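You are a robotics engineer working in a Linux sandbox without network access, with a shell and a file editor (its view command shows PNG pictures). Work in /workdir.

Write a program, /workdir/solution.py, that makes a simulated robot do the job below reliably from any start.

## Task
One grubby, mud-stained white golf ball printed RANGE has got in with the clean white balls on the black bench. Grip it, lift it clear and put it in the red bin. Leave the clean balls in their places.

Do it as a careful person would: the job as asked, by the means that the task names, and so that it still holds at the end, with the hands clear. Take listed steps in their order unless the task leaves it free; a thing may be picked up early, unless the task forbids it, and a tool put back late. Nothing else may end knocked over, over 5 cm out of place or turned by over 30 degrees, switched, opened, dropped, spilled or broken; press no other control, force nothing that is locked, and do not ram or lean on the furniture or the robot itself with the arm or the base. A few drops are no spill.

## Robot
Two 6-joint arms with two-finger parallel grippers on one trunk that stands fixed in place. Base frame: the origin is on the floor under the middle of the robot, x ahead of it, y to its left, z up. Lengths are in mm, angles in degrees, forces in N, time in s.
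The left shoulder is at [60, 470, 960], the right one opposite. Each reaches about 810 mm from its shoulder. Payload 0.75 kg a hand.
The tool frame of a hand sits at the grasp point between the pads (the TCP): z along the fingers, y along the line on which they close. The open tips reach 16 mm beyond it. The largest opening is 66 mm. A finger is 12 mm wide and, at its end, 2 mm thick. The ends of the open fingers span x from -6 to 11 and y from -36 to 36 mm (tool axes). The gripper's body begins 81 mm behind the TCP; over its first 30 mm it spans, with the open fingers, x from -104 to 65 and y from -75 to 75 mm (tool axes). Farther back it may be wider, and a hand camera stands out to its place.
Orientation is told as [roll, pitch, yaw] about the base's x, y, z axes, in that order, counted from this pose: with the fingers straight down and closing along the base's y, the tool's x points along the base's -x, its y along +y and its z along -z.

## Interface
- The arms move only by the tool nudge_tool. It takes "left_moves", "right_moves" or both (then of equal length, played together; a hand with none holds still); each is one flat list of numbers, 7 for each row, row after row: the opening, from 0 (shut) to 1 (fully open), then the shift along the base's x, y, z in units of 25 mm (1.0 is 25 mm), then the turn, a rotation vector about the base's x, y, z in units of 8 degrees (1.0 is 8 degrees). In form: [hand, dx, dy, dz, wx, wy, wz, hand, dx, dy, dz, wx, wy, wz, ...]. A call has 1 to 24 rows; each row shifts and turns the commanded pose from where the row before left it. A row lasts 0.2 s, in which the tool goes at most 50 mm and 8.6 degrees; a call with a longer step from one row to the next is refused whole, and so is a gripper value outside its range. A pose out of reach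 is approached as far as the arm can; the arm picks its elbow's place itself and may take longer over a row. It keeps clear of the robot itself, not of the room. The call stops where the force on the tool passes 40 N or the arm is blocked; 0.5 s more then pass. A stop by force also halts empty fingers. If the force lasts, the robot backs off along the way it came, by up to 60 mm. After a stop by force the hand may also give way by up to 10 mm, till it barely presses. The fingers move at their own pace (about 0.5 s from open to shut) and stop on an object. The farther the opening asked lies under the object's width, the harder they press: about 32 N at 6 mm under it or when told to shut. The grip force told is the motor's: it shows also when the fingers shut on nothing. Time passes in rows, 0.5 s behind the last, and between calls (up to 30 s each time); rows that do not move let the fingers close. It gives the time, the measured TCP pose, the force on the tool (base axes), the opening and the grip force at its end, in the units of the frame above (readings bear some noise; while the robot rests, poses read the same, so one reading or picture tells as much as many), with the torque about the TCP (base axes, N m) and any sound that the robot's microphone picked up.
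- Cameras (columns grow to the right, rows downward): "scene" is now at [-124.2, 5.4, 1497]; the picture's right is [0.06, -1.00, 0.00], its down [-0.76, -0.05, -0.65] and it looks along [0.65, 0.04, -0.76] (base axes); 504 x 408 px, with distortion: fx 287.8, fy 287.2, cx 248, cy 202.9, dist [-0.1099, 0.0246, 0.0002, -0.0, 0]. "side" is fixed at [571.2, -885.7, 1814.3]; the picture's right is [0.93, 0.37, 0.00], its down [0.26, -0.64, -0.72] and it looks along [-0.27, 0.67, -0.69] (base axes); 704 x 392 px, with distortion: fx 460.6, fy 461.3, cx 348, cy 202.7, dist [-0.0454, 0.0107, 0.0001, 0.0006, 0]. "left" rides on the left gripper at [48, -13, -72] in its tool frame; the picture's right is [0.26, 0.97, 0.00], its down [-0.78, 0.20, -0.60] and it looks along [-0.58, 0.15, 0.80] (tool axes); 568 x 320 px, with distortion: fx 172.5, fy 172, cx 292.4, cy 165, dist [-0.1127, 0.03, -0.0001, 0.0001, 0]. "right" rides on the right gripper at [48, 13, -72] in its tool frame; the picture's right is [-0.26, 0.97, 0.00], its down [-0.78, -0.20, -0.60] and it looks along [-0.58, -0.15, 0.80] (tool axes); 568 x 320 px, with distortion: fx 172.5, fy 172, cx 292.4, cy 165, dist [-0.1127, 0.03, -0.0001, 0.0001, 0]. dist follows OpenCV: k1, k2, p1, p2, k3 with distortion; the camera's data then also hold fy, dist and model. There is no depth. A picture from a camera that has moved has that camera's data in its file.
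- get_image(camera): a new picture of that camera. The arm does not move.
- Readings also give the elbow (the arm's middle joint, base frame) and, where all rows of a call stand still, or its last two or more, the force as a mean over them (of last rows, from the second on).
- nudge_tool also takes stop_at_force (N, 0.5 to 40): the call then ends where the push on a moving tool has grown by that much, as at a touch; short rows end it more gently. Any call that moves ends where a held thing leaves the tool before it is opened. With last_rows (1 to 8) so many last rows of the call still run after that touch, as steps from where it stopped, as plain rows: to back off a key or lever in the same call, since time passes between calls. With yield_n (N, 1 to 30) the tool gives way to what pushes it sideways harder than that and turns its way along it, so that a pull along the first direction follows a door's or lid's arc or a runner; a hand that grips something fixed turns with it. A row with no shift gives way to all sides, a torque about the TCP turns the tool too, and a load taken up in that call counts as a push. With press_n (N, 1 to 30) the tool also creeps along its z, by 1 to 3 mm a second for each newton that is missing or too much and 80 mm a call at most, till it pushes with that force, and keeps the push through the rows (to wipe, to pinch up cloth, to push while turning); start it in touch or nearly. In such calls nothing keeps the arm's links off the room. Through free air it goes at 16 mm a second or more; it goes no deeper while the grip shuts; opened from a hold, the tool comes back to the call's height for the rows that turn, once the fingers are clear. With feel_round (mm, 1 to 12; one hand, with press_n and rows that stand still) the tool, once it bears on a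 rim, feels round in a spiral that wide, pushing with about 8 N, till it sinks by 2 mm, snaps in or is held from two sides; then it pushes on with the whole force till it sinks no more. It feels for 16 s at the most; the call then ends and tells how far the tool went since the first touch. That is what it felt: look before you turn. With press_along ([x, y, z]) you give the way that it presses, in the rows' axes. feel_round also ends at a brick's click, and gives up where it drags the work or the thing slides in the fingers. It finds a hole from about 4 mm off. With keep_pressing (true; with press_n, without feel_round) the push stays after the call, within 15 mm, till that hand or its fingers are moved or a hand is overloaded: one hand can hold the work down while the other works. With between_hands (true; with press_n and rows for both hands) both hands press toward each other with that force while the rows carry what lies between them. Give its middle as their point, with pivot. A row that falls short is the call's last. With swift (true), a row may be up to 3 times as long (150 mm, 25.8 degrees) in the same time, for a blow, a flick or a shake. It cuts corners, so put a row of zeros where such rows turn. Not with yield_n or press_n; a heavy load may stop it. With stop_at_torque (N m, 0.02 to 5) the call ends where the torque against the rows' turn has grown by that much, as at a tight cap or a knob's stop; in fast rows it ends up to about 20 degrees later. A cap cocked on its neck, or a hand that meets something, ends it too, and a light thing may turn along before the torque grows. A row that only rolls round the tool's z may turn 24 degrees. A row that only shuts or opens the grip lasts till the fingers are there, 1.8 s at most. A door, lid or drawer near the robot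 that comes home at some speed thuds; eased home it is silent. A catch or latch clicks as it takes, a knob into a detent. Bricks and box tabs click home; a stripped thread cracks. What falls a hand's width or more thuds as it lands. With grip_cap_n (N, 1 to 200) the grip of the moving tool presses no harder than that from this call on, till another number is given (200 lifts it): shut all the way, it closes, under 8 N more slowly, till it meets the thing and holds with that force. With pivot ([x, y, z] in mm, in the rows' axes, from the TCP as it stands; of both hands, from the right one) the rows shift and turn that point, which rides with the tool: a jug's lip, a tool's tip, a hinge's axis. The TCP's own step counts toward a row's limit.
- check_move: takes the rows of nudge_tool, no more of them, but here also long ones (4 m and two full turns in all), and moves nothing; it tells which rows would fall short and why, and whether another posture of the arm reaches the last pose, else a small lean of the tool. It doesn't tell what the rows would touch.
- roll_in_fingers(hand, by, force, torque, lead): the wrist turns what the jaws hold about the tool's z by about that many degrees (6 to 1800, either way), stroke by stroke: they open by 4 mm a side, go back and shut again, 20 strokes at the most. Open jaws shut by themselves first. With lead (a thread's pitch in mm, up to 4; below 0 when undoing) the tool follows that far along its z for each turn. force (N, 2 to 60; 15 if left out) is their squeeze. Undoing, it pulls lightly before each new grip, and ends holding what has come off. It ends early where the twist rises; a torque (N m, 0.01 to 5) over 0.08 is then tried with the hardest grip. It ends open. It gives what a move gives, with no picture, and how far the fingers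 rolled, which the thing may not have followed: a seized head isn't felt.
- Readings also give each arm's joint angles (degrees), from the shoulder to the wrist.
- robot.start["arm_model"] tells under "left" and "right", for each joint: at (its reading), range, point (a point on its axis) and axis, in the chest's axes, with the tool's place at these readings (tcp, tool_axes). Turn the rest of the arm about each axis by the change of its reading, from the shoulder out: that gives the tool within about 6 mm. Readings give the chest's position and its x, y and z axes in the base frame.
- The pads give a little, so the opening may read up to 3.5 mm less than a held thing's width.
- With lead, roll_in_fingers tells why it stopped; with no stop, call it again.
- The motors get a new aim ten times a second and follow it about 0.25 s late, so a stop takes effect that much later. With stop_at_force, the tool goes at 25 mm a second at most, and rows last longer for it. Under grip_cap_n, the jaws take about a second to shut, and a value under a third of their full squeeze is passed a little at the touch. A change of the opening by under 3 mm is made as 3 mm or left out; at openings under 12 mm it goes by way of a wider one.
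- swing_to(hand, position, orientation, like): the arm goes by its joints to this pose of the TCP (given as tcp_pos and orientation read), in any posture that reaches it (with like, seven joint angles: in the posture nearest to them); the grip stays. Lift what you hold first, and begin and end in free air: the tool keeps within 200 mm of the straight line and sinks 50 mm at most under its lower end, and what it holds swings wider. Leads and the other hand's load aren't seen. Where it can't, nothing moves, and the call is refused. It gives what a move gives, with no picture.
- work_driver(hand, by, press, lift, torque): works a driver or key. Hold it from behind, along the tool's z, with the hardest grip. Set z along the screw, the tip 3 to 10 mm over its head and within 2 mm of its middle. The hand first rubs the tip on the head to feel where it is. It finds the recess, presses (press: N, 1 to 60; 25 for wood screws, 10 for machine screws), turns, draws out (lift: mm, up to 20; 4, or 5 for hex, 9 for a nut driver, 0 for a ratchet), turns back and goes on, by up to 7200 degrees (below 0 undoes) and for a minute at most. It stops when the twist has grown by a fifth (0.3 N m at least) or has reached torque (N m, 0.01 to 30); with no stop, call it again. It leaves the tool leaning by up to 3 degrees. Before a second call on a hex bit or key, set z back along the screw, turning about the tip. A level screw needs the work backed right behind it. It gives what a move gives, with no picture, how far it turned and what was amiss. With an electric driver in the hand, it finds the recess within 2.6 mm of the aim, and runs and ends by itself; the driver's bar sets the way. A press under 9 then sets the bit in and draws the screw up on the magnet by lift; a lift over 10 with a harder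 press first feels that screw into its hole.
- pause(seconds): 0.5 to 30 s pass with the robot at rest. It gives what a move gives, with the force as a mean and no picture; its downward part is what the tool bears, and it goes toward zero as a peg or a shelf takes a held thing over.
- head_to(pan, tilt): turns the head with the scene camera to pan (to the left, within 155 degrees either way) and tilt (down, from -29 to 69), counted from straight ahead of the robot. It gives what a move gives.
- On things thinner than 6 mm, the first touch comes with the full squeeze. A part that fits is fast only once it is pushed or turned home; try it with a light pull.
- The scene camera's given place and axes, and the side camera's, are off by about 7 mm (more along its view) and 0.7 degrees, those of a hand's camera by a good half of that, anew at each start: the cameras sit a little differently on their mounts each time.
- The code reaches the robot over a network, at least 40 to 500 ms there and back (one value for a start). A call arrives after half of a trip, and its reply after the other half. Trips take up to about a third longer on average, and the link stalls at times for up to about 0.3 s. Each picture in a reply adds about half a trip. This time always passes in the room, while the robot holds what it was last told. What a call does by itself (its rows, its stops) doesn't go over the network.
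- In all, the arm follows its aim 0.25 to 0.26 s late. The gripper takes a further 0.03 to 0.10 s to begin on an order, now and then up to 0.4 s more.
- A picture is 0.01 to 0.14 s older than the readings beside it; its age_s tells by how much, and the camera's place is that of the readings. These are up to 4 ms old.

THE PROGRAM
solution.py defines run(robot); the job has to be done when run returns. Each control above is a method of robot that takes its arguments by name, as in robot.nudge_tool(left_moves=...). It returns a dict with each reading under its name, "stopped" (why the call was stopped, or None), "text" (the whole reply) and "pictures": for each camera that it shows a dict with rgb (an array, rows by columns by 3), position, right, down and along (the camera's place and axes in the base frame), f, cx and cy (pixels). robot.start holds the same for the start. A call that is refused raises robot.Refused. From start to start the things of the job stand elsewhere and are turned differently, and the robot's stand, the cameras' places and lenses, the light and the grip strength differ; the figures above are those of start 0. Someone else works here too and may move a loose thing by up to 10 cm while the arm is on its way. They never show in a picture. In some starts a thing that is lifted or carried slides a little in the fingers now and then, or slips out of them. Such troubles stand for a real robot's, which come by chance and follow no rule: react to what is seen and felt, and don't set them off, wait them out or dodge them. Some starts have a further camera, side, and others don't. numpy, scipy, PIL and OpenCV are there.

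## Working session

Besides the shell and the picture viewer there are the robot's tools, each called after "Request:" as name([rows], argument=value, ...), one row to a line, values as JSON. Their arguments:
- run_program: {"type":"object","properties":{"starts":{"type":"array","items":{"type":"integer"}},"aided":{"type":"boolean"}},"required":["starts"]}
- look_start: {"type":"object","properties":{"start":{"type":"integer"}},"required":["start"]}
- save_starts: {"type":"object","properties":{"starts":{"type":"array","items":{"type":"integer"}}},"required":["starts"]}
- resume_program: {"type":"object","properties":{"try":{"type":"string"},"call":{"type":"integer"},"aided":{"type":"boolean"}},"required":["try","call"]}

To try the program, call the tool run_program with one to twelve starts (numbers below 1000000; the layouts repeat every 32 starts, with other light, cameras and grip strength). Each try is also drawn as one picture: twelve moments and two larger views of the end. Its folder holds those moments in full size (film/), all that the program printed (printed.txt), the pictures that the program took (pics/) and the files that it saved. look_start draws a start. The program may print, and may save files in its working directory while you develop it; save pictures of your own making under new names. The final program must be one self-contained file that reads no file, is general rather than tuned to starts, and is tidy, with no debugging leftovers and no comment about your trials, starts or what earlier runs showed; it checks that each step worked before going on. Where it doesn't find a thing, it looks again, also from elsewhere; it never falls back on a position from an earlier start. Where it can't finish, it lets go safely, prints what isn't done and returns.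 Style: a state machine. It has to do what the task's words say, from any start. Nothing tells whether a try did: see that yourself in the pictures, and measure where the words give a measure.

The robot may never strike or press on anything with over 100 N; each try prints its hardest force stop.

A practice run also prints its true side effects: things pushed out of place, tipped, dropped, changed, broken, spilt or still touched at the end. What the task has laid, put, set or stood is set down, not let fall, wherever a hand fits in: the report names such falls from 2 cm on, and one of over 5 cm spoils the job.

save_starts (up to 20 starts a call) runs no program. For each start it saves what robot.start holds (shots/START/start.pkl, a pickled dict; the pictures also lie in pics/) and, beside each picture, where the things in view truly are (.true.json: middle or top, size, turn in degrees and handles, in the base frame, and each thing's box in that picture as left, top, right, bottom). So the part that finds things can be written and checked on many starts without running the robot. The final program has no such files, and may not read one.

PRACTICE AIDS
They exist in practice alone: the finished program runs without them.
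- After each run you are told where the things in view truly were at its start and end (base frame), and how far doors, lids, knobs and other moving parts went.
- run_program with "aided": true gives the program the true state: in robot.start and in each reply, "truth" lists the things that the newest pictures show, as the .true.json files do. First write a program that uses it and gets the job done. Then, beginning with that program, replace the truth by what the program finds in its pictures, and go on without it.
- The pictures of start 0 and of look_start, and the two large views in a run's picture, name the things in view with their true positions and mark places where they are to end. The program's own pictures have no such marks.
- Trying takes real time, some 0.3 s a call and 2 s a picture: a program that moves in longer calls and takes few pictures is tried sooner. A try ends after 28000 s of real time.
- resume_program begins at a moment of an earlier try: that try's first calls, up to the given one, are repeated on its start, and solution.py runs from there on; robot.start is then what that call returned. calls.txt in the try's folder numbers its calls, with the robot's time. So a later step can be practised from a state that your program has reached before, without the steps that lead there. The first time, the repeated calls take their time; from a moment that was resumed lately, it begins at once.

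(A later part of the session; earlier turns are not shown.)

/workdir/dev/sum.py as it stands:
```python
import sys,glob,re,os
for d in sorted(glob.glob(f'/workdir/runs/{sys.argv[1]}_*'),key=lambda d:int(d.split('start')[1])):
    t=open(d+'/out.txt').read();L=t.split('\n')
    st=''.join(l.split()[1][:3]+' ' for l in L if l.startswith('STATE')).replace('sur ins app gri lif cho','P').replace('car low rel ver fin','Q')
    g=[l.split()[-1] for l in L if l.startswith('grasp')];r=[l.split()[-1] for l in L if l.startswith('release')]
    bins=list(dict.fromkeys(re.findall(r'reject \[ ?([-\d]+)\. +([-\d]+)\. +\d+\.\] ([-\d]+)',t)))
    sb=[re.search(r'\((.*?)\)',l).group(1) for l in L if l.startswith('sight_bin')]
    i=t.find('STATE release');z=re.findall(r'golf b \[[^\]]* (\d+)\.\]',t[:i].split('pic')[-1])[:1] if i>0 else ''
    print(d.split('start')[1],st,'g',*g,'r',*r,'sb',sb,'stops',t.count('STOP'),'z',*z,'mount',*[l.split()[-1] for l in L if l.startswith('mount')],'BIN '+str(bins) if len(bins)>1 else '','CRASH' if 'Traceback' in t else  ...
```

Request:
run_program(starts=[13,45,77,6,7,9,10,11], aided=true)

```text
start 13: the program ran to its end; ended at 189 s after 110 calls; force stops 5, the hardest at 40 N; side effects: none; picture: runs/009_start13/film.png
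truly, at the start (base frame, mm): golf ball middle [611.0, -158.0, 945.0], turned 92.0 degrees; reject bin middle [647.0, 70.0, 962.0], turned 90.0 degrees; golf ball middle [611.0, 486.0, 945.0], turned 41.0 degrees; golf ball middle [611.0, -466.0, 945.0], turned 119.0 degrees; golf ball middle [611.0, 435.0, 945.0], turned -161.0 degrees; golf ball middle [611.0, -517.0, 945.0], turned -130.0 degrees; golf ball middle [611.0, -415.0, 945.0], turned 5.0 degrees; golf ball middle [611.0, 537.0, 945.0], turned -124.0 degrees; golf ball middle [611.0, 383.0, 945.0], turned -79.0 degrees; golf ball middle [611.0, -569.0, 945.0], turned 88.0 degrees; golf ball middle [611.0, -363.0, 945.0], turned -52.0 degrees; golf ball middle [611.0, 589.0, 945.0], turned 48.0 degrees; golf ball middle [611.0, -620.0, 945.0], turned 103.0 degrees; golf ball middle [611.0, -312.0, 945.0], turned 159.0 degrees; golf ball middle [611.0, 640.0, 945.0], turned 90.0 degrees; golf ball middle [662.0, 486.0, 945.0], turned 142.0 degrees
truly, at the end (base frame, mm): golf ball middle [678.0, 50.0, 925.0], turned 114.0 degrees; reject bin middle [647.0, 70.0, 962.0], turned 90.0 degrees; golf ball middle [611.0, 486.0, 945.0], turned 41.0 degrees; golf ball middle [611.0, 435.0, 945.0], turned -161.0 degrees; golf ball middle [611.0, 537.0, 945.0], turned -124.0 degrees; golf ball middle [611.0, 383.0, 945.0], turned -79.0 degrees; golf ball middle [611.0, -466.0, 945.0], turned 119.0 degrees; golf ball middle [611.0, -517.0, 945.0], turned -130.0 degrees; golf ball middle [611.0, 589.0, 945.0], turned 48.0 degrees; golf ball middle [611.0, -415.0, 945.0], turned 5.0 degrees; golf ball middle [611.0, -569.0, 945.0], turned 88.0 degrees; golf ball middle [611.0, -363.0, 945.0], turned -52.0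 degrees; golf ball middle [611.0, 640.0, 945.0], turned 90.0 degrees; golf ball middle [611.0, -620.0, 945.0], turned 103.0 degrees; golf ball middle [662.0, 486.0, 945.0], turned 142.0 degrees; golf ball middle [662.0, 435.0, 945.0], turned 140.0 degrees
Done: the stained ball lies in the red bin.

start 45: the program ran to its end; ended at 173 s after 108 calls; force stops 10, the hardest at 40 N; side effects: none; picture: runs/009_start45/film.png
truly, at the start (base frame, mm): golf ball middle [611.0, -158.0, 945.0], turned 92.0 degrees; reject bin middle [647.0, 70.0, 962.0], turned 90.0 degrees; golf ball middle [611.0, 486.0, 945.0], turned 41.0 degrees; golf ball middle [611.0, -466.0, 945.0], turned 119.0 degrees; golf ball middle [611.0, 435.0, 945.0], turned -161.0 degrees; golf ball middle [611.0, -517.0, 945.0], turned -130.0 degrees; golf ball middle [611.0, -415.0, 945.0], turned 5.0 degrees; golf ball middle [611.0, 537.0, 945.0], turned -124.0 degrees; golf ball middle [611.0, 383.0, 945.0], turned -79.0 degrees; golf ball middle [611.0, -569.0, 945.0], turned 88.0 degrees; golf ball middle [611.0, -363.0, 945.0], turned -52.0 degrees; golf ball middle [611.0, 589.0, 945.0], turned 48.0 degrees; golf ball middle [611.0, -620.0, 945.0], turned 103.0 degrees; golf ball middle [611.0, -312.0, 945.0], turned 159.0 degrees; golf ball middle [611.0, 640.0, 945.0], turned 90.0 degrees; golf ball middle [662.0, 486.0, 945.0], turned 142.0 degrees
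truly, at the end (base frame, mm): golf ball middle [681.0, 49.0, 925.0], turned 127.0 degrees; reject bin middle [647.0, 70.0, 962.0], turned 90.0 degrees; golf ball middle [611.0, 486.0, 945.0], turned 41.0 degrees; golf ball middle [611.0, 435.0, 945.0], turned -161.0 degrees; golf ball middle [611.0, 537.0, 945.0], turned -124.0 degrees; golf ball middle [611.0, -466.0, 945.0], turned 119.0 degrees; golf ball middle [611.0, 383.0, 945.0], turned -79.0 degrees; golf ball middle [611.0, -517.0, 945.0], turned -130.0 degrees; golf ball middle [611.0, -415.0, 945.0], turned 5.0 degrees; golf ball middle [611.0, 589.0, 945.0], turned 48.0 degrees; golf ball middle [611.0, -569.0, 945.0], turned 88.0 degrees; golf ball middle [611.0, -363.0, 945.0], turned -52.0 degrees; golf ball middle [611.0, -620.0, 945.0], turned 103.0 degrees; golf ball middle [611.0, 640.0, 945.0], turned 90.0 degrees; golf ball middle [611.0, -312.0, 945.0], turned 159.0 degrees; golf ball middle [662.0, 486.0, 945.0], turned 142.0 degrees
Done: the stained ball lies in the red bin.

start 77: the program ran to its end; ended at 190 s after 118 calls; force stops 12, the hardest at 40 N; side effects: none; picture: runs/009_start77/film.png
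truly, at the start (base frame, mm): golf ball middle [611.0, -158.0, 945.0], turned 92.0 degrees; reject bin middle [647.0, 70.0, 962.0], turned 90.0 degrees; golf ball middle [611.0, 486.0, 945.0], turned 41.0 degrees; golf ball middle [611.0, -466.0, 945.0], turned 119.0 degrees; golf ball middle [611.0, 435.0, 945.0], turned -161.0 degrees; golf ball middle [611.0, -517.0, 945.0], turned -130.0 degrees; golf ball middle [611.0, -415.0, 945.0], turned 5.0 degrees; golf ball middle [611.0, 537.0, 945.0], turned -124.0 degrees; golf ball middle [611.0, 383.0, 945.0], turned -79.0 degrees; golf ball middle [611.0, -569.0, 945.0], turned 88.0 degrees; golf ball middle [611.0, -363.0, 945.0], turned -52.0 degrees; golf ball middle [611.0, 589.0, 945.0], turned 48.0 degrees; golf ball middle [611.0, -620.0, 945.0], turned 103.0 degrees; golf ball middle [611.0, -312.0, 945.0], turned 159.0 degrees; golf ball middle [611.0, 640.0, 945.0], turned 90.0 degrees; golf ball middle [662.0, 486.0, 945.0], turned 142.0 degrees
truly, at the end (base frame, mm): golf ball middle [678.0, 40.0, 925.0], turned 130.0 degrees; reject bin middle [647.0, 70.0, 962.0], turned 90.0 degrees; golf ball middle [611.0, 486.0, 945.0], turned 41.0 degrees; golf ball middle [611.0, 435.0, 945.0], turned -161.0 degrees; golf ball middle [611.0, -466.0, 945.0], turned 119.0 degrees; golf ball middle [611.0, -517.0, 945.0], turned -130.0 degrees; golf ball middle [611.0, 537.0, 945.0], turned -124.0 degrees; golf ball middle [611.0, -415.0, 945.0], turned 5.0 degrees; golf ball middle [611.0, 383.0, 945.0], turned -79.0 degrees; golf ball middle [611.0, -569.0, 945.0], turned 88.0 degrees; golf ball middle [611.0, 589.0, 945.0], turned 48.0 degrees; golf ball middle [611.0, -363.0, 945.0], turned -52.0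 degrees; golf ball middle [611.0, -620.0, 945.0], turned 103.0 degrees; golf ball middle [611.0, 640.0, 945.0], turned 90.0 degrees; golf ball middle [611.0, -312.0, 945.0], turned 159.0 degrees; golf ball middle [662.0, 486.0, 945.0], turned 142.0 degrees
Done: the stained ball lies in the red bin.

start 6: the program ran to its end; ended at 160 s after 86 calls; force stops 0; side effects: none; picture: runs/009_start6/film.png
truly, at the start (base frame, mm): golf ball middle [611.0, -158.0, 945.0], turned 92.0 degrees; reject bin middle [530.0, 86.0, 962.0], turned 29.0 degrees; golf ball middle [611.0, -466.0, 945.0], turned 119.0 degrees; golf ball middle [611.0, 486.0, 945.0], turned 41.0 degrees; golf ball middle [611.0, 435.0, 945.0], turned -161.0 degrees; golf ball middle [611.0, -517.0, 945.0], turned -130.0 degrees; golf ball middle [611.0, -415.0, 945.0], turned 5.0 degrees; golf ball middle [611.0, 537.0, 945.0], turned -124.0 degrees; golf ball middle [611.0, 383.0, 945.0], turned -79.0 degrees; golf ball middle [611.0, -569.0, 945.0], turned 88.0 degrees; golf ball middle [611.0, -363.0, 945.0], turned -52.0 degrees; golf ball middle [611.0, 589.0, 945.0], turned 48.0 degrees; golf ball middle [611.0, -620.0, 945.0], turned 103.0 degrees; golf ball middle [611.0, -312.0, 945.0], turned 159.0 degrees; golf ball middle [611.0, 640.0, 945.0], turned 90.0 degrees; golf ball middle [662.0, -466.0, 945.0], turned 27.0 degrees
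truly, at the end (base frame, mm): golf ball middle [539.0, 58.0, 925.0], turned 68.0 degrees; reject bin middle [530.0, 86.0, 963.0], turned 29.0 degrees; golf ball middle [611.0, -466.0, 945.0], turned 119.0 degrees; golf ball middle [611.0, -517.0, 945.0], turned -130.0 degrees; golf ball middle [611.0, -415.0, 945.0], turned 5.0 degrees; golf ball middle [611.0, 486.0, 945.0], turned 41.0 degrees; golf ball middle [611.0, 435.0, 945.0], turned -161.0 degrees; golf ball middle [611.0, 537.0, 945.0], turned -124.0 degrees; golf ball middle [611.0, -569.0, 945.0], turned 88.0 degrees; golf ball middle [611.0, 383.0, 945.0], turned -79.0 degrees; golf ball middle [611.0, -363.0, 945.0], turned -52.0 degrees; golf ball middle [611.0, 589.0, 945.0], turned 48.0 degrees; golf ball middle [611.0, -620.0, 945.0], turned 103.0 degrees; golf ball middle [611.0, -312.0, 945.0], turned 159.0 degrees; golf ball middle [611.0, 640.0, 945.0], turned 90.0 degrees; golf ball middle [662.0, -466.0, 945.0], turned 27.0 degrees
Done: the stained ball lies in the red bin.

start 7: the program ran to its end; ended at 152 s after 90 calls; force stops 0; side effects: none; picture: runs/009_start7/film.png
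truly, at the start (base frame, mm): golf ball middle [611.0, -158.0, 945.0], turned 92.0 degrees; reject bin middle [533.0, 107.0, 962.0], turned 33.0 degrees; golf ball middle [611.0, 486.0, 945.0], turned 41.0 degrees; golf ball middle [611.0, -466.0, 945.0], turned 119.0 degrees; golf ball middle [611.0, 435.0, 945.0], turned -161.0 degrees; golf ball middle [611.0, -517.0, 945.0], turned -130.0 degrees; golf ball middle [611.0, -415.0, 945.0], turned 5.0 degrees; golf ball middle [611.0, 537.0, 945.0], turned -124.0 degrees; golf ball middle [611.0, 383.0, 945.0], turned -79.0 degrees; golf ball middle [611.0, -569.0, 945.0], turned 88.0 degrees; golf ball middle [611.0, -363.0, 945.0], turned -52.0 degrees; golf ball middle [611.0, 589.0, 945.0], turned 48.0 degrees; golf ball middle [611.0, -620.0, 945.0], turned 103.0 degrees; golf ball middle [611.0, -312.0, 945.0], turned 159.0 degrees; golf ball middle [611.0, 640.0, 945.0], turned 90.0 degrees; golf ball middle [662.0, 486.0, 945.0], turned 142.0 degrees
truly, at the end (base frame, mm): golf ball middle [540.0, 83.0, 925.0], turned 82.0 degrees; reject bin middle [533.0, 107.0, 963.0], turned 33.0 degrees; golf ball middle [611.0, 486.0, 945.0], turned 41.0 degrees; golf ball middle [611.0, 435.0, 945.0], turned -161.0 degrees; golf ball middle [611.0, -466.0, 945.0], turned 119.0 degrees; golf ball middle [611.0, -517.0, 945.0], turned -130.0 degrees; golf ball middle [611.0, 537.0, 945.0], turned -124.0 degrees; golf ball middle [611.0, -415.0, 945.0], turned 5.0 degrees; golf ball middle [611.0, 383.0, 945.0], turned -79.0 degrees; golf ball middle [611.0, -569.0, 945.0], turned 88.0 degrees; golf ball middle [611.0, 589.0, 945.0], turned 48.0 degrees; golf ball middle [611.0, -363.0, 945.0], turned -52.0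 degrees; golf ball middle [611.0, -620.0, 945.0], turned 103.0 degrees; golf ball middle [611.0, -312.0, 945.0], turned 159.0 degrees; golf ball middle [611.0, 640.0, 945.0], turned 90.0 degrees; golf ball middle [662.0, 486.0, 945.0], turned 142.0 degrees
Done: the stained ball lies in the red bin.

start 9: the program ran to its end; ended at 144 s after 92 calls; force stops 0; side effects: none; picture: runs/009_start9/film.png
truly, at the start (base frame, mm): golf ball middle [611.0, -208.0, 945.0], turned 92.0 degrees; reject bin middle [410.0, 68.0, 962.0], turned -124.0 degrees; golf ball middle [611.0, 487.0, 945.0], turned -124.0 degrees; golf ball middle [611.0, -465.0, 945.0], turned 5.0 degrees; golf ball middle [611.0, 436.0, 945.0], turned 41.0 degrees; golf ball middle [611.0, -516.0, 945.0], turned 119.0 degrees; golf ball middle [611.0, -413.0, 945.0], turned -52.0 degrees; golf ball middle [611.0, 539.0, 945.0], turned 48.0 degrees; golf ball middle [611.0, 385.0, 945.0], turned -161.0 degrees; golf ball middle [611.0, -567.0, 945.0], turned -130.0 degrees; golf ball middle [611.0, -362.0, 945.0], turned 159.0 degrees; golf ball middle [611.0, 590.0, 945.0], turned 90.0 degrees; golf ball middle [611.0, 333.0, 945.0], turned -79.0 degrees; golf ball middle [611.0, -619.0, 945.0], turned 88.0 degrees; golf ball middle [611.0, -311.0, 945.0], turned 146.0 degrees; golf ball middle [611.0, 642.0, 945.0], turned -77.0 degrees
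truly, at the end (base frame, mm): golf ball middle [393.0, 115.0, 925.0], turned -108.0 degrees; reject bin middle [410.0, 68.0, 962.0], turned -124.0 degrees; golf ball middle [611.0, 487.0, 945.0], turned -124.0 degrees; golf ball middle [611.0, 436.0, 945.0], turned 41.0 degrees; golf ball middle [611.0, 539.0, 945.0], turned 48.0 degrees; golf ball middle [611.0, -465.0, 945.0], turned 5.0 degrees; golf ball middle [611.0, 385.0, 945.0], turned -161.0 degrees; golf ball middle [611.0, -516.0, 945.0], turned 119.0 degrees; golf ball middle [611.0, -413.0, 945.0], turned -52.0 degrees; golf ball middle [611.0, 590.0, 945.0], turned 90.0 degrees; golf ball middle [611.0, -567.0, 945.0], turned -130.0 degrees; golf ball middle [611.0, -362.0, 945.0], turned 159.0 degrees; golf ball middle [611.0, 333.0, 945.0], turned -79.0 degrees; golf ball middle [611.0, -619.0, 945.0], turned 88.0 degrees; golf ball middle [611.0, 642.0, 945.0], turned -77.0 degrees; golf ball middle [611.0, -311.0, 945.0], turned 146.0 degrees
Done: the stained ball lies in the red bin.

start 10: the program ran to its end; ended at 152 s after 90 calls; force stops 0; side effects: none; picture: runs/009_start10/film.png
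truly, at the start (base frame, mm): golf ball middle [611.0, -158.0, 945.0], turned 92.0 degrees; reject bin middle [482.0, 109.0, 962.0], turned -109.0 degrees; golf ball middle [611.0, -466.0, 945.0], turned 119.0 degrees; golf ball middle [611.0, 486.0, 945.0], turned 41.0 degrees; golf ball middle [611.0, 435.0, 945.0], turned -161.0 degrees; golf ball middle [611.0, -517.0, 945.0], turned -130.0 degrees; golf ball middle [611.0, -415.0, 945.0], turned 5.0 degrees; golf ball middle [611.0, 537.0, 945.0], turned -124.0 degrees; golf ball middle [611.0, 383.0, 945.0], turned -79.0 degrees; golf ball middle [611.0, -569.0, 945.0], turned 88.0 degrees; golf ball middle [611.0, -363.0, 945.0], turned -52.0 degrees; golf ball middle [611.0, 589.0, 945.0], turned 48.0 degrees; golf ball middle [611.0, -620.0, 945.0], turned 103.0 degrees; golf ball middle [611.0, -312.0, 945.0], turned 159.0 degrees; golf ball middle [611.0, 640.0, 945.0], turned 90.0 degrees; golf ball middle [662.0, -466.0, 945.0], turned 27.0 degrees
truly, at the end (base frame, mm): golf ball middle [436.0, 95.0, 925.0], turned 88.0 degrees; reject bin middle [482.0, 109.0, 963.0], turned -109.0 degrees; golf ball middle [611.0, 486.0, 945.0], turned 41.0 degrees; golf ball middle [611.0, 435.0, 945.0], turned -161.0 degrees; golf ball middle [611.0, -466.0, 945.0], turned 119.0 degrees; golf ball middle [611.0, -517.0, 945.0], turned -130.0 degrees; golf ball middle [611.0, 537.0, 945.0], turned -124.0 degrees; golf ball middle [611.0, -415.0, 945.0], turned 5.0 degrees; golf ball middle [611.0, 383.0, 945.0], turned -79.0 degrees; golf ball middle [611.0, -569.0, 945.0], turned 88.0 degrees; golf ball middle [611.0, 589.0, 945.0], turned 48.0 degrees; golf ball middle [611.0, -363.0, 945.0], turned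 -52.0 degrees; golf ball middle [611.0, -620.0, 945.0], turned 103.0 degrees; golf ball middle [611.0, 640.0, 945.0], turned 90.0 degrees; golf ball middle [611.0, -312.0, 945.0], turned 159.0 degrees; golf ball middle [662.0, 486.0, 945.0], turned 142.0 degrees
Done: the stained ball lies in the red bin.

start 11: the program ran to its end; ended at 138 s after 89 calls; force stops 0; side effects: none; picture: runs/009_start11/film.png
truly, at the start (base frame, mm): golf ball middle [611.0, -208.0, 945.0], turned 92.0 degrees; reject bin middle [523.0, 144.0, 962.0], turned -122.0 degrees; golf ball middle [611.0, -465.0, 945.0], turned 5.0 degrees; golf ball middle [611.0, 487.0, 945.0], turned -124.0 degrees; golf ball middle [611.0, 436.0, 945.0], turned 41.0 degrees; golf ball middle [611.0, -516.0, 945.0], turned 119.0 degrees; golf ball middle [611.0, -413.0, 945.0], turned -52.0 degrees; golf ball middle [611.0, 539.0, 945.0], turned 48.0 degrees; golf ball middle [611.0, 385.0, 945.0], turned -161.0 degrees; golf ball middle [611.0, -567.0, 945.0], turned -130.0 degrees; golf ball middle [611.0, -362.0, 945.0], turned 159.0 degrees; golf ball middle [611.0, 590.0, 945.0], turned 90.0 degrees; golf ball middle [611.0, 333.0, 945.0], turned -79.0 degrees; golf ball middle [611.0, -619.0, 945.0], turned 88.0 degrees; golf ball middle [611.0, -311.0, 945.0], turned 146.0 degrees; golf ball middle [611.0, 642.0, 945.0], turned -77.0 degrees
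truly, at the end (base frame, mm): golf ball middle [516.0, 119.0, 925.0], turned 82.0 degrees; reject bin middle [523.0, 144.0, 963.0], turned -122.0 degrees; golf ball middle [611.0, -465.0, 945.0], turned 5.0 degrees; golf ball middle [611.0, 487.0, 945.0], turned -124.0 degrees; golf ball middle [611.0, -516.0, 945.0], turned 119.0 degrees; golf ball middle [611.0, 436.0, 945.0], turned 41.0 degrees; golf ball middle [611.0, -413.0, 945.0], turned -52.0 degrees; golf ball middle [611.0, 539.0, 945.0], turned 48.0 degrees; golf ball middle [611.0, -567.0, 945.0], turned -130.0 degrees; golf ball middle [611.0, 385.0, 945.0], turned -161.0 degrees; golf ball middle [611.0, -362.0, 945.0], turned 159.0 degrees; golf ball middle [611.0, 590.0, 945.0], turned 90.0 degrees; golf ball middle [611.0, -619.0, 945.0], turned 88.0 degrees; golf ball middle [611.0, 333.0, 945.0], turned -79.0 degrees; golf ball middle [611.0, -311.0, 945.0], turned 146.0 degrees; golf ball middle [611.0, 642.0, 945.0], turned -77.0 degrees
Done: the stained ball lies in the red bin.
```

```bash
cd /workdir && ls dev runs | head -100 && wc -l dev/p*.py && python3 dev/sum.py 009
```

```text
dev:
build.sh
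common.py
ed.py
feas.py
fing.pkl
fing.py
lib0.py
p0_head.py
p1_see.py
p2_bin.py
p3_plan.py
p4_arm.py
p5_job.py
p9_dbg.py
sum.py
t_ball.py
t_bin.py
t_close.py
t_pass.py
t_plan.py
t_shape.py
t_tray.py
viz.py

runs:
002_start0
003_start2
003_start3
003_start5
003_start9
004_start5
005_start1
005_start10
005_start12
005_start13
005_start15
005_start16
005_start18
005_start3
005_start4
005_start5
005_start6
005_start8
006_start2
006_start3
007_start12
007_start13
007_start3
007_start4
008_start0
008_start1
008_start12
008_start13
008_start5
008_start8
009_start10
009_start11
009_start13
009_start45
009_start6
009_start7
009_start77
009_start9
  126 dev/p0_head.py
  268 dev/p1_see.py
  194 dev/p2_bin.py
  103 dev/p3_plan.py
  157 dev/p4_arm.py
  307 dev/p5_job.py
   39 dev/p9_dbg.py
 1194 total
6 P han Q  g 3.35 r 10.68 sb ['0.91 0.53', '1.00'] stops 0 z 927 mount 0.91 0.94  
7 P han Q  g 3.01 r 11.68 sb ['0.93 0.76', '0.91'] stops 0 z 928 mount 0.93 0.92  
9 P han Q  g 4.02 r 13.40 sb ['0.61 0.53', '0.97'] stops 0 z 925 mount 0.91 0.84 0.89  
10 P han Q  g 2.68 r 13.26 sb ['0.94 0.68', '0.99'] stops 0 z 925 mount 0.92 0.92  
11 P han Q  g 4.63 r 13.02 sb ['0.59 0.78', '0.23'] stops 0 z 927 mount 0.93 0.93  
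13 P han Q  g 2.54 r -14.62 sb ['0.95 0.41', '0.83'] stops 5 z 936 mount 0.94 0.93  
45 P han Q  g 4.01 r -11.73 sb ['0.88 0.37', '0.79'] stops 10 z 937 mount 0.93 0.83 0.89  
77 P han Q  g 2.45 r -5.61 sb ['0.87 0.40', '0.88'] stops 12 z 932 mount 0.94 0.86  
```

```bash
cd /workdir && cat dev/p0_head.py dev/p1_see.py
```

```text
"""Take the mud-stained golf ball out of the clean ones and set it down in the red bin.

The head camera finds the ball and the bin roughly. The hand cameras, calibrated on their
own fingers, guide the last centimetres. Where the arm that reaches the ball cannot reach
the floor of the bin, the ball is passed to the other hand. Lengths are in mm, angles in
degrees.
"""
from collections import Counter

import cv2
import numpy as np
from scipy.ndimage import map_coordinates, maximum_filter
from scipy.optimize import least_squares
from scipy.spatial.transform import Rotation

# The workplace.
BENCH_Z = 900.0
BALL_R = 21.35
TRAY_BALL_Z = 945.0
TRAY_PITCH = 51.35
TRAY_AROUND_BALL = np.array([68.0, 32.0, 28.0])     # its margins, and its height
BIN_HALF = np.array([75.0, 117.5])      # in the bin's own axes; the low wall is at -y
BIN_HEIGHT = 125.0
BIN_LOW_WALL = 68.0
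BIN_FLOOR = 4.0

# The robot.
SHOULDER = {"left": np.array([60.0, 470.0, 960.0]), "right": np.array([60.0, -470.0, 960.0])}
WRIST_TO_TCP = 200.0
FULL_OPENING = 66.0
FINGERS_DOWN = np.diag([-1.0, 1.0, -1.0])
UP = np.array([0.0, 0.0, 1.0])
# Straight edges of a finger (tool axes, y counted from its tip's inner face).
FINGER_EDGES = np.array([[[-3.48, 0.41, 12.0], [-23.18, 5.88, -42.0]],
                         [[-0.18, 2.35, -6.0], [-15.7, 6.68, -49.0]],
                         [[8.22, 4.27, 13.0], [15.78, 20.04, -24.0]],
                         [[-15.0, 7.33, -55.09], [4.0, 7.41, -55.17]]])


# --------------------------------------------------------------------------- geometry

def norm(v):
    return np.linalg.norm(v, axis=-1)


def unit(v):
    return v / norm(v)[..., None]


def turn(rotvec):
    return Rotation.from_rotvec(rotvec, degrees=True).as_matrix()


def turn_between(start, end):
    return Rotation.from_matrix(end @ np.swapaxes(start, -1, -2)).as_rotvec(degrees=True)


def lean(stance):
    """Tool axes for (tilt of the fingers toward x, toward y, heading of the hand)."""
    x, y, heading = np.moveaxis(np.asarray(stance, float), -1, 0)
    return turn(np.stack([y, -x, 0 * x], -1)) @ turn(heading[..., None] * UP) @ FINGERS_DOWN


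def stance_of(axes, near_heading):
    """The inverse of lean, with the heading taken within half a turn of the one given."""
    x, y, z = axes[:, 2]
    tilt = np.degrees(np.arctan2(np.hypot(x, y), -z)) * np.array([x, y]) / (np.hypot(x, y) + 1e-12)
    heading = turn_between(FINGERS_DOWN, turn([-tilt[1], tilt[0], 0]) @ axes)[2]
    return np.r_[tilt, near_heading + (heading - near_heading + 180) % 360 - 180]


def bearing(side, point):
    """Azimuth of a point as seen from a shoulder."""
    way = point - SHOULDER[side]
    return np.degrees(np.arctan2(way[..., 1], way[..., 0]))


def circle(count):
    angle = np.linspace(0, 2 * np.pi, count, endpoint=False)
    return np.stack([np.cos(angle), np.sin(angle)], -1)


def climb(score, mean, spread, rounds, count):
    """Cross-entropy search for the best of score(samples); gives that sample and its score."""
    rng = np.random.default_rng(0)
    best, best_score = np.array(mean, float), -np.inf
    mean, cov = best, np.diag(np.square(spread, dtype=float))
    for _ in range(rounds):
        samples = np.vstack([best, rng.multivariate_normal(mean, cov, count)])
        scores = score(samples)
        order = np.argsort(-scores)
        best, best_score = samples[order[0]], scores[order[0]]
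        elite = samples[order[:max(count // 10, 8)]]
        cov = 0.2 * cov + 0.8 * (elite - mean).T @ (elite - mean) / len(elite)
        mean = elite.mean(0)
    return best, best_score


def box_distance(points, middle, half):
    x, y, z = (np.abs(points[..., i] - middle[i]) - half[i] for i in range(3))
    outside = np.sqrt(np.maximum(x, 0) ** 2 + np.maximum(y, 0) ** 2 + np.maximum(z, 0) ** 2)
    return outside + np.minimum(np.maximum(np.maximum(x, y), z), 0)


class Pose:
    """A place and three axes (the columns of a rotation)."""

    def __init__(self, place=(0, 0, 0), axes=np.eye(3)):
        self.place, self.axes = np.array(place, float), axes

    def __matmul__(self, other):
        return Pose(self.outer(other.place), self.axes @ other.axes)

    def inverse(self):
        return Pose(-self.place @ self.axes, self.axes.T)

    def outer(self, points):
        return points @ self.axes.T + self.place

    def inner(self, points):
        return (points - self.place) @ self.axes

    def moved(self, shift, rotvec=(0, 0, 0)):
        return Pose(self.place + shift, turn(rotvec) @ self.axes)


# --------------------------------------------------------------------------- pictures

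class View:
    """A picture with its lens and the pose of its camera."""

    def __init__(self, picture):
        self.rgb = picture["rgb"].astype(np.float32)
        self.size = np.array(self.rgb.shape[1::-1])
        self.focal = np.array([picture["f"], picture.get("fy", picture["f"])])
        self.centre = np.array([picture["cx"], picture["cy"]])
        self.k1, self.k2 = picture.get("dist", (0, 0))[:2]
        axes = np.column_stack([picture[name] for name in ("right", "down", "along")])
        self.pose = Pose(picture["position"], Rotation.from_matrix(axes).as_matrix())

    def stretch(self, flat):
        r2 = np.sum(flat ** 2, -1, keepdims=True)
        return 1 + self.k1 * r2 + self.k2 * r2 ** 2

    def project(self, points, pose=None):
        local = (pose or self.pose).inner(points)
        flat = local[..., :2] / np.maximum(local[..., 2:], 0.1 * norm(local)[..., None])
        return flat * self.stretch(flat) * self.focal + self.centre

    def rays(self, pixels, pose=None):
        seen = flat = (pixels - self.centre) / self.focal
        for _ in range(12):
            flat = 0.3 * flat + 0.7 * seen / self.stretch(flat)
        local = np.concatenate([flat, np.ones_like(flat[..., :1])], -1)
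        return unit(local) @ (pose or self.pose).axes.T

    def on_level(self, pixels, height):
        rays = self.rays(pixels)
        reach = (height - self.pose.place[2]) / np.minimum(rays[..., 2:], -1e-3)
        return self.pose.place + rays * reach

    def shows(self, pixels, margin=2):
        return np.all((pixels >= margin) & (pixels <= self.size - 1 - margin), -1)

    def pixel_grid(self, step=1):
        return np.stack(np.meshgrid(*(np.arange(0.0, n, step) for n in self.size)), -1)


def blur(image, sigma):
    return cv2.GaussianBlur(image, (0, 0), sigma)


def sample(image, pixels):
    if image.ndim == 3:
        return np.stack([sample(image[..., i], pixels) for i in range(image.shape[2])], -1)
    return map_coordinates(image, [pixels[..., 1], pixels[..., 0]], order=1, mode="nearest")


def gradients(image):
    return cv2.Scharr(image, -1, 1, 0) / 32, cv2.Scharr(image, -1, 0, 1) / 32


def fine_detail(rgb):
    """What is sharp in a picture: outlines, but not shadows or shading."""
    tone = np.sqrt(rgb + 8)
    return blur(tone, 0.8) - blur(tone, 3.0)


def edge_field(image, floor, window=1):
    """Edge direction as cos and sin of twice its angle; fades if faint or outdone nearby."""
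    gx, gy = gradients(image)
    field = np.stack([(gx * gx - gy * gy).mean(2), (2 * gx * gy).mean(2)], -1)
    strongest = cv2.dilate((gx * gx + gy * gy).mean(2), np.ones((window, window)))
    return field / (strongest[..., None] + floor ** 2)


def doubled(normals):
    x, y = normals[..., 0], normals[..., 1]
    return np.stack([x * x - y * y, 2 * x * y], -1)


def nearest_edges(image, pixels, normals, reach):
    """The steepest edge within reach along each normal: its pixel and its strength."""
    steps = np.arange(-reach - 0.75, reach + 0.76, 0.25)
    profile = np.atleast_3d(sample(image, pixels[:, None] + normals[:, None] * steps[:, None]))
    slope = norm(profile[:, 6:] - profile[:, :-6])
    peak = slope.argmax(1)
    inside = (peak > 0) & (peak < slope.shape[1] - 1)
    return pixels + normals * steps[3:-3][peak, None], slope.max(1) * inside


def outline_normals(view, points, ways, pose=None):
    pixels = view.project(points, pose)
    tangents = unit(view.project(points + 0.1 * ways, pose) - pixels)
    return pixels, tangents[..., ::-1] * [1, -1]


def calibrate_mount(view, mount, opening):
    """A hand camera's pose in the tool's axes, from the fingers; and the share of edges met."""
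    share = np.linspace(0, 1, 12)[:, None]
    one = np.concatenate([a + (b - a) * share for a, b in FINGER_EDGES]) + [0, opening / 2, 0]
    way = np.repeat(unit(FINGER_EDGES[:, 1] - FINGER_EDGES[:, 0]), len(share), 0)
    points, ways = np.vstack([one, one * [1, -1, 1]]), np.vstack([way, way * [1, -1, 1]])
    field = edge_field(blur(np.sqrt(view.rgb + 8), 2.0), 0.08)

    def match(shifts):
        pixels, normals = outline_normals(view, points - shifts[:, None], ways, mount)
        return (np.sum(sample(field, pixels) * doubled(normals), -1) * view.shows(pixels)).mean(1)

    grid = np.stack(np.meshgrid(*[np.arange(-12, 12.1, 1.2)] * 3), -1).reshape(-1, 3)
    change = np.r_[climb(match, grid[match(grid).argmax()], [0.8] * 3, 3, 100)[0], 0, 0, 0]
    image = blur(view.rgb, 0.8)
    for reach in (4, 2):
        pixels, normals = outline_normals(view, points, ways, mount.moved(change[:3], change[3:]))
        found, strength = nearest_edges(image, pixels, normals, reach)
        used = (strength > 5) & view.shows(pixels, 4)

        def misses(c):
            off = view.project(points, mount.moved(c[:3], c[3:])) - found
            return np.r_[np.sum(off * normals, 1)[used], c[:3] / 10, c[3:] / 0.5]

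        change = least_squares(misses, change, loss="soft_l1", f_scale=0.4).x
    met = np.sum(np.abs(misses(change)[:-6]) < 0.7) / len(points)
    return mount.moved(change[:3], change[3:]), met


# --------------------------------------------------------------------------- seeing balls

def muddiness(view):
    """How far each pixel leans to olive brown, against the colour of the clean whites."""
    rgb = blur(view.rgb, 0.7)
    darkest = rgb.min(2)
    unclipped = rgb.max(2) < 245
    white = np.median(rgb[unclipped & (darkest >= np.percentile(darkest[unclipped], 94))], 0)
    red, green, blue = np.moveaxis(rgb * white.mean() / white, 2, 0)
    return (np.minimum(red, green) - blue - np.maximum(red - 1.35 * green, 0)) / (green + 25)


def spots(view, hidden, measure, least, height):
    """Places on the bench where a ball-sized spot of a measure stands out, the clearest first."""
    pixels, core = view.pixel_grid(), blur(measure, 1.8)
    places = view.on_level(pixels, height)
    reach = np.minimum(*(norm(places - shoulder) for shoulder in SHOULDER.values()))
    peaks = (core == maximum_filter(core, 9)) & (core > least) & (hidden == 0)
    found = []
    for row, column in np.argwhere(peaks & (places[..., 0] > 220) & (reach < 800)):
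        pixel, place = pixels[row, column], places[row, column]
        radius = view.focal[0] * BALL_R / view.pose.inner(place)[2]
        around = sample(measure, pixel + circle(32) * 1.9 * radius)
        found.append((core[row, column] - max(np.percentile(around, 85), 0), place))
    return [place for contrast, place in sorted(found, key=lambda f: -f[0]) if contrast > least]


def stains(view, hidden):
    return spots(view, hidden, muddiness(view), 0.04, TRAY_BALL_Z)


def lone_balls(view, hidden):
    return spots(view, hidden, view.rgb[..., 1], 30, BENCH_Z + BALL_R)


class Sphere:
    """A ball's outline in a picture: its centre, the share of the outline met, its colour."""

    def __init__(self, place, support, mud, light):
        self.place, self.support, self.mud, self.light = place, support, mud, light


def square_to(way):
    """Axes whose z points the given way."""
    first = unit(np.cross(np.eye(3)[np.abs(way).argmin()], way))
    return np.column_stack([first, np.cross(way, first), way])


def ball_outline(view, place, count, size=1.0):
    way = place - view.pose.place
    radius = size * BALL_R / np.sqrt(max(1 - (BALL_R / norm(way)) ** 2, 0.1))
    return view.project(place + radius * circle(count) @ square_to(unit(way))[:, :2].T)


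def fit_sphere(view, detail, mud, place):
    """Settle a ball's outline on the edges near a first guess."""
    eye = view.pose.place
    for reach in (2.5, 1.5):
        pixels = ball_outline(view, place, 72)
        normals = unit(ball_outline(view, place, 72, 1.05) - pixels)
        found, strength = nearest_edges(detail, pixels, normals, reach)
        weight = np.minimum(strength / 0.6, 1) * (strength > 0.2) * view.shows(pixels)
        rays = view.rays(found)

        def misses(centre):
            way = centre - eye
            return (norm(np.cross(rays, way)) - BALL_R) * view.focal[0] / norm(way)

        place = least_squares(lambda c, guess: np.r_[misses(c) * weight, (c - guess) / 100],
                              place, args=(place,), loss="cauchy", f_scale=0.4, max_nfev=15).x
    support = np.mean((weight > 0) & (np.abs(misses(place)) < 0.7))
    inner = np.vstack([ball_outline(view, place, 8 * n, 0.2 * n) for n in (1, 2, 3, 4)])
    return Sphere(place, support, np.percentile(sample(mud, inner), 80),
                  np.percentile(sample(view.rgb, inner).mean(1), 25))


def find_spheres(view, near, across, height):
    """All balls that a hand camera shows within a flat disc of space around a point."""
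    eye, half, focal = view.pose.place, 150, view.focal[0]
    axes = square_to(unit(near - eye))
    # In a stereographic chart every sphere's outline is a circle.
    flat = np.stack(np.meshgrid(*[np.arange(-half, half + 1) / (2 * focal)] * 2), -1)
    r2 = np.sum(flat ** 2, -1, keepdims=True)
    rays = np.concatenate([2 * flat, 1 - r2], -1) / (1 + r2) @ axes.T
    pixels = view.project(eye + rays)
    detail, mud = fine_detail(view.rgb), muddiness(view)
    field = edge_field(sample(detail, pixels), 0.08, 5) * view.shows(pixels)[..., None]
    peaks = []
    for radius in np.arange(9.0, 64.0, 0.75):
        places = eye + rays * BALL_R / np.sin(2 * np.arctan(radius / (2 * focal * (1 + r2))))
        off = places - near
        allowed = (norm(off[..., :2]) < across) & (np.abs(off[..., 2]) < height)
        if not allowed.any():
            continue
        span = np.arange(-int(radius) - 3, int(radius) + 4) + 1e-6
        spokes = np.stack(np.meshgrid(span, span), -1)
        ring = np.exp(-(norm(spokes) - radius) ** 2)
        kernel = (doubled(unit(spokes)) * ring[..., None] / ring.sum()).astype(np.float32)
        score = sum(cv2.filter2D(field[..., i], -1, kernel[..., i]) for i in (0, 1))
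        tops = allowed & (score > 0.2) & (score == cv2.dilate(score, np.ones((7, 7))))
        peaks += zip(score[tops], places[tops])
    guesses = []
    for _, place in sorted(peaks, key=lambda peak: -peak[0]):
        if len(guesses) < 8 + across / 4 and all(norm(place - other) > 8 for other in guesses):
            guesses.append(place)
    spheres = []
    for sphere in sorted((fit_sphere(view, detail, mud, place) for place in guesses),
                         key=lambda s: 0.15 * norm(s.place - near) / across - s.support):
        way = unit(sphere.place - eye)
        if sphere.support > 0.45 and all(norm(np.cross(way, s.place - eye)) > 16
                                         and norm(s.place - sphere.place) > 38 for s in spheres):
            spheres.append(sphere)
    return spheres


def fit_tray(view, spheres):
    """The tray's grid through the balls seen: its pose and the cells they take, or None."""
    if len(spheres) < 4:
        return None
    places = np.array([sphere.place for sphere in spheres])
    rays = unit(places - view.pose.place)

    def cells_of(grid):
        return np.round(grid.inner(places) / TRAY_PITCH) * [1, 1, 0]

    def misses(grid, cells):
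        off = grid.outer(cells * TRAY_PITCH) - places
        return off - 0.85 * rays * np.sum(off * rays, 1, keepdims=True)  # depth is less sure

    def settle(grid):
        for limit in (8, 4, 2.5):
            cells = cells_of(grid)
            used = norm(misses(grid, cells)) < limit
            change = least_squares(
                lambda c: np.r_[misses(grid.moved(c[:3], c[3:]), cells)[used].ravel(), c / 10],
                np.zeros(6), loss="soft_l1", f_scale=0.6, max_nfev=6).x
            grid = grid.moved(change[:3], change[3:])
        return grid, cells[norm(misses(grid, cells)) < 2]

    ways = [(a, b - a) for i, a in enumerate(places) for b in places[i + 1:]
            if abs(norm(b - a) - TRAY_PITCH) < 6]
    fits = [settle(Pose(a, turn(UP * np.degrees(np.arctan2(way[1], way[0])))))
            for a, way in ways[:5]]
    fits = [(grid, cells) for grid, cells in fits
            if len(cells) >= 4 and np.ptp(cells[:, :2], axis=0).min() > 0 and grid.axes[2, 2] > 0.98]
    return max(fits, key=lambda fit: len(fit[1]), default=None)
```

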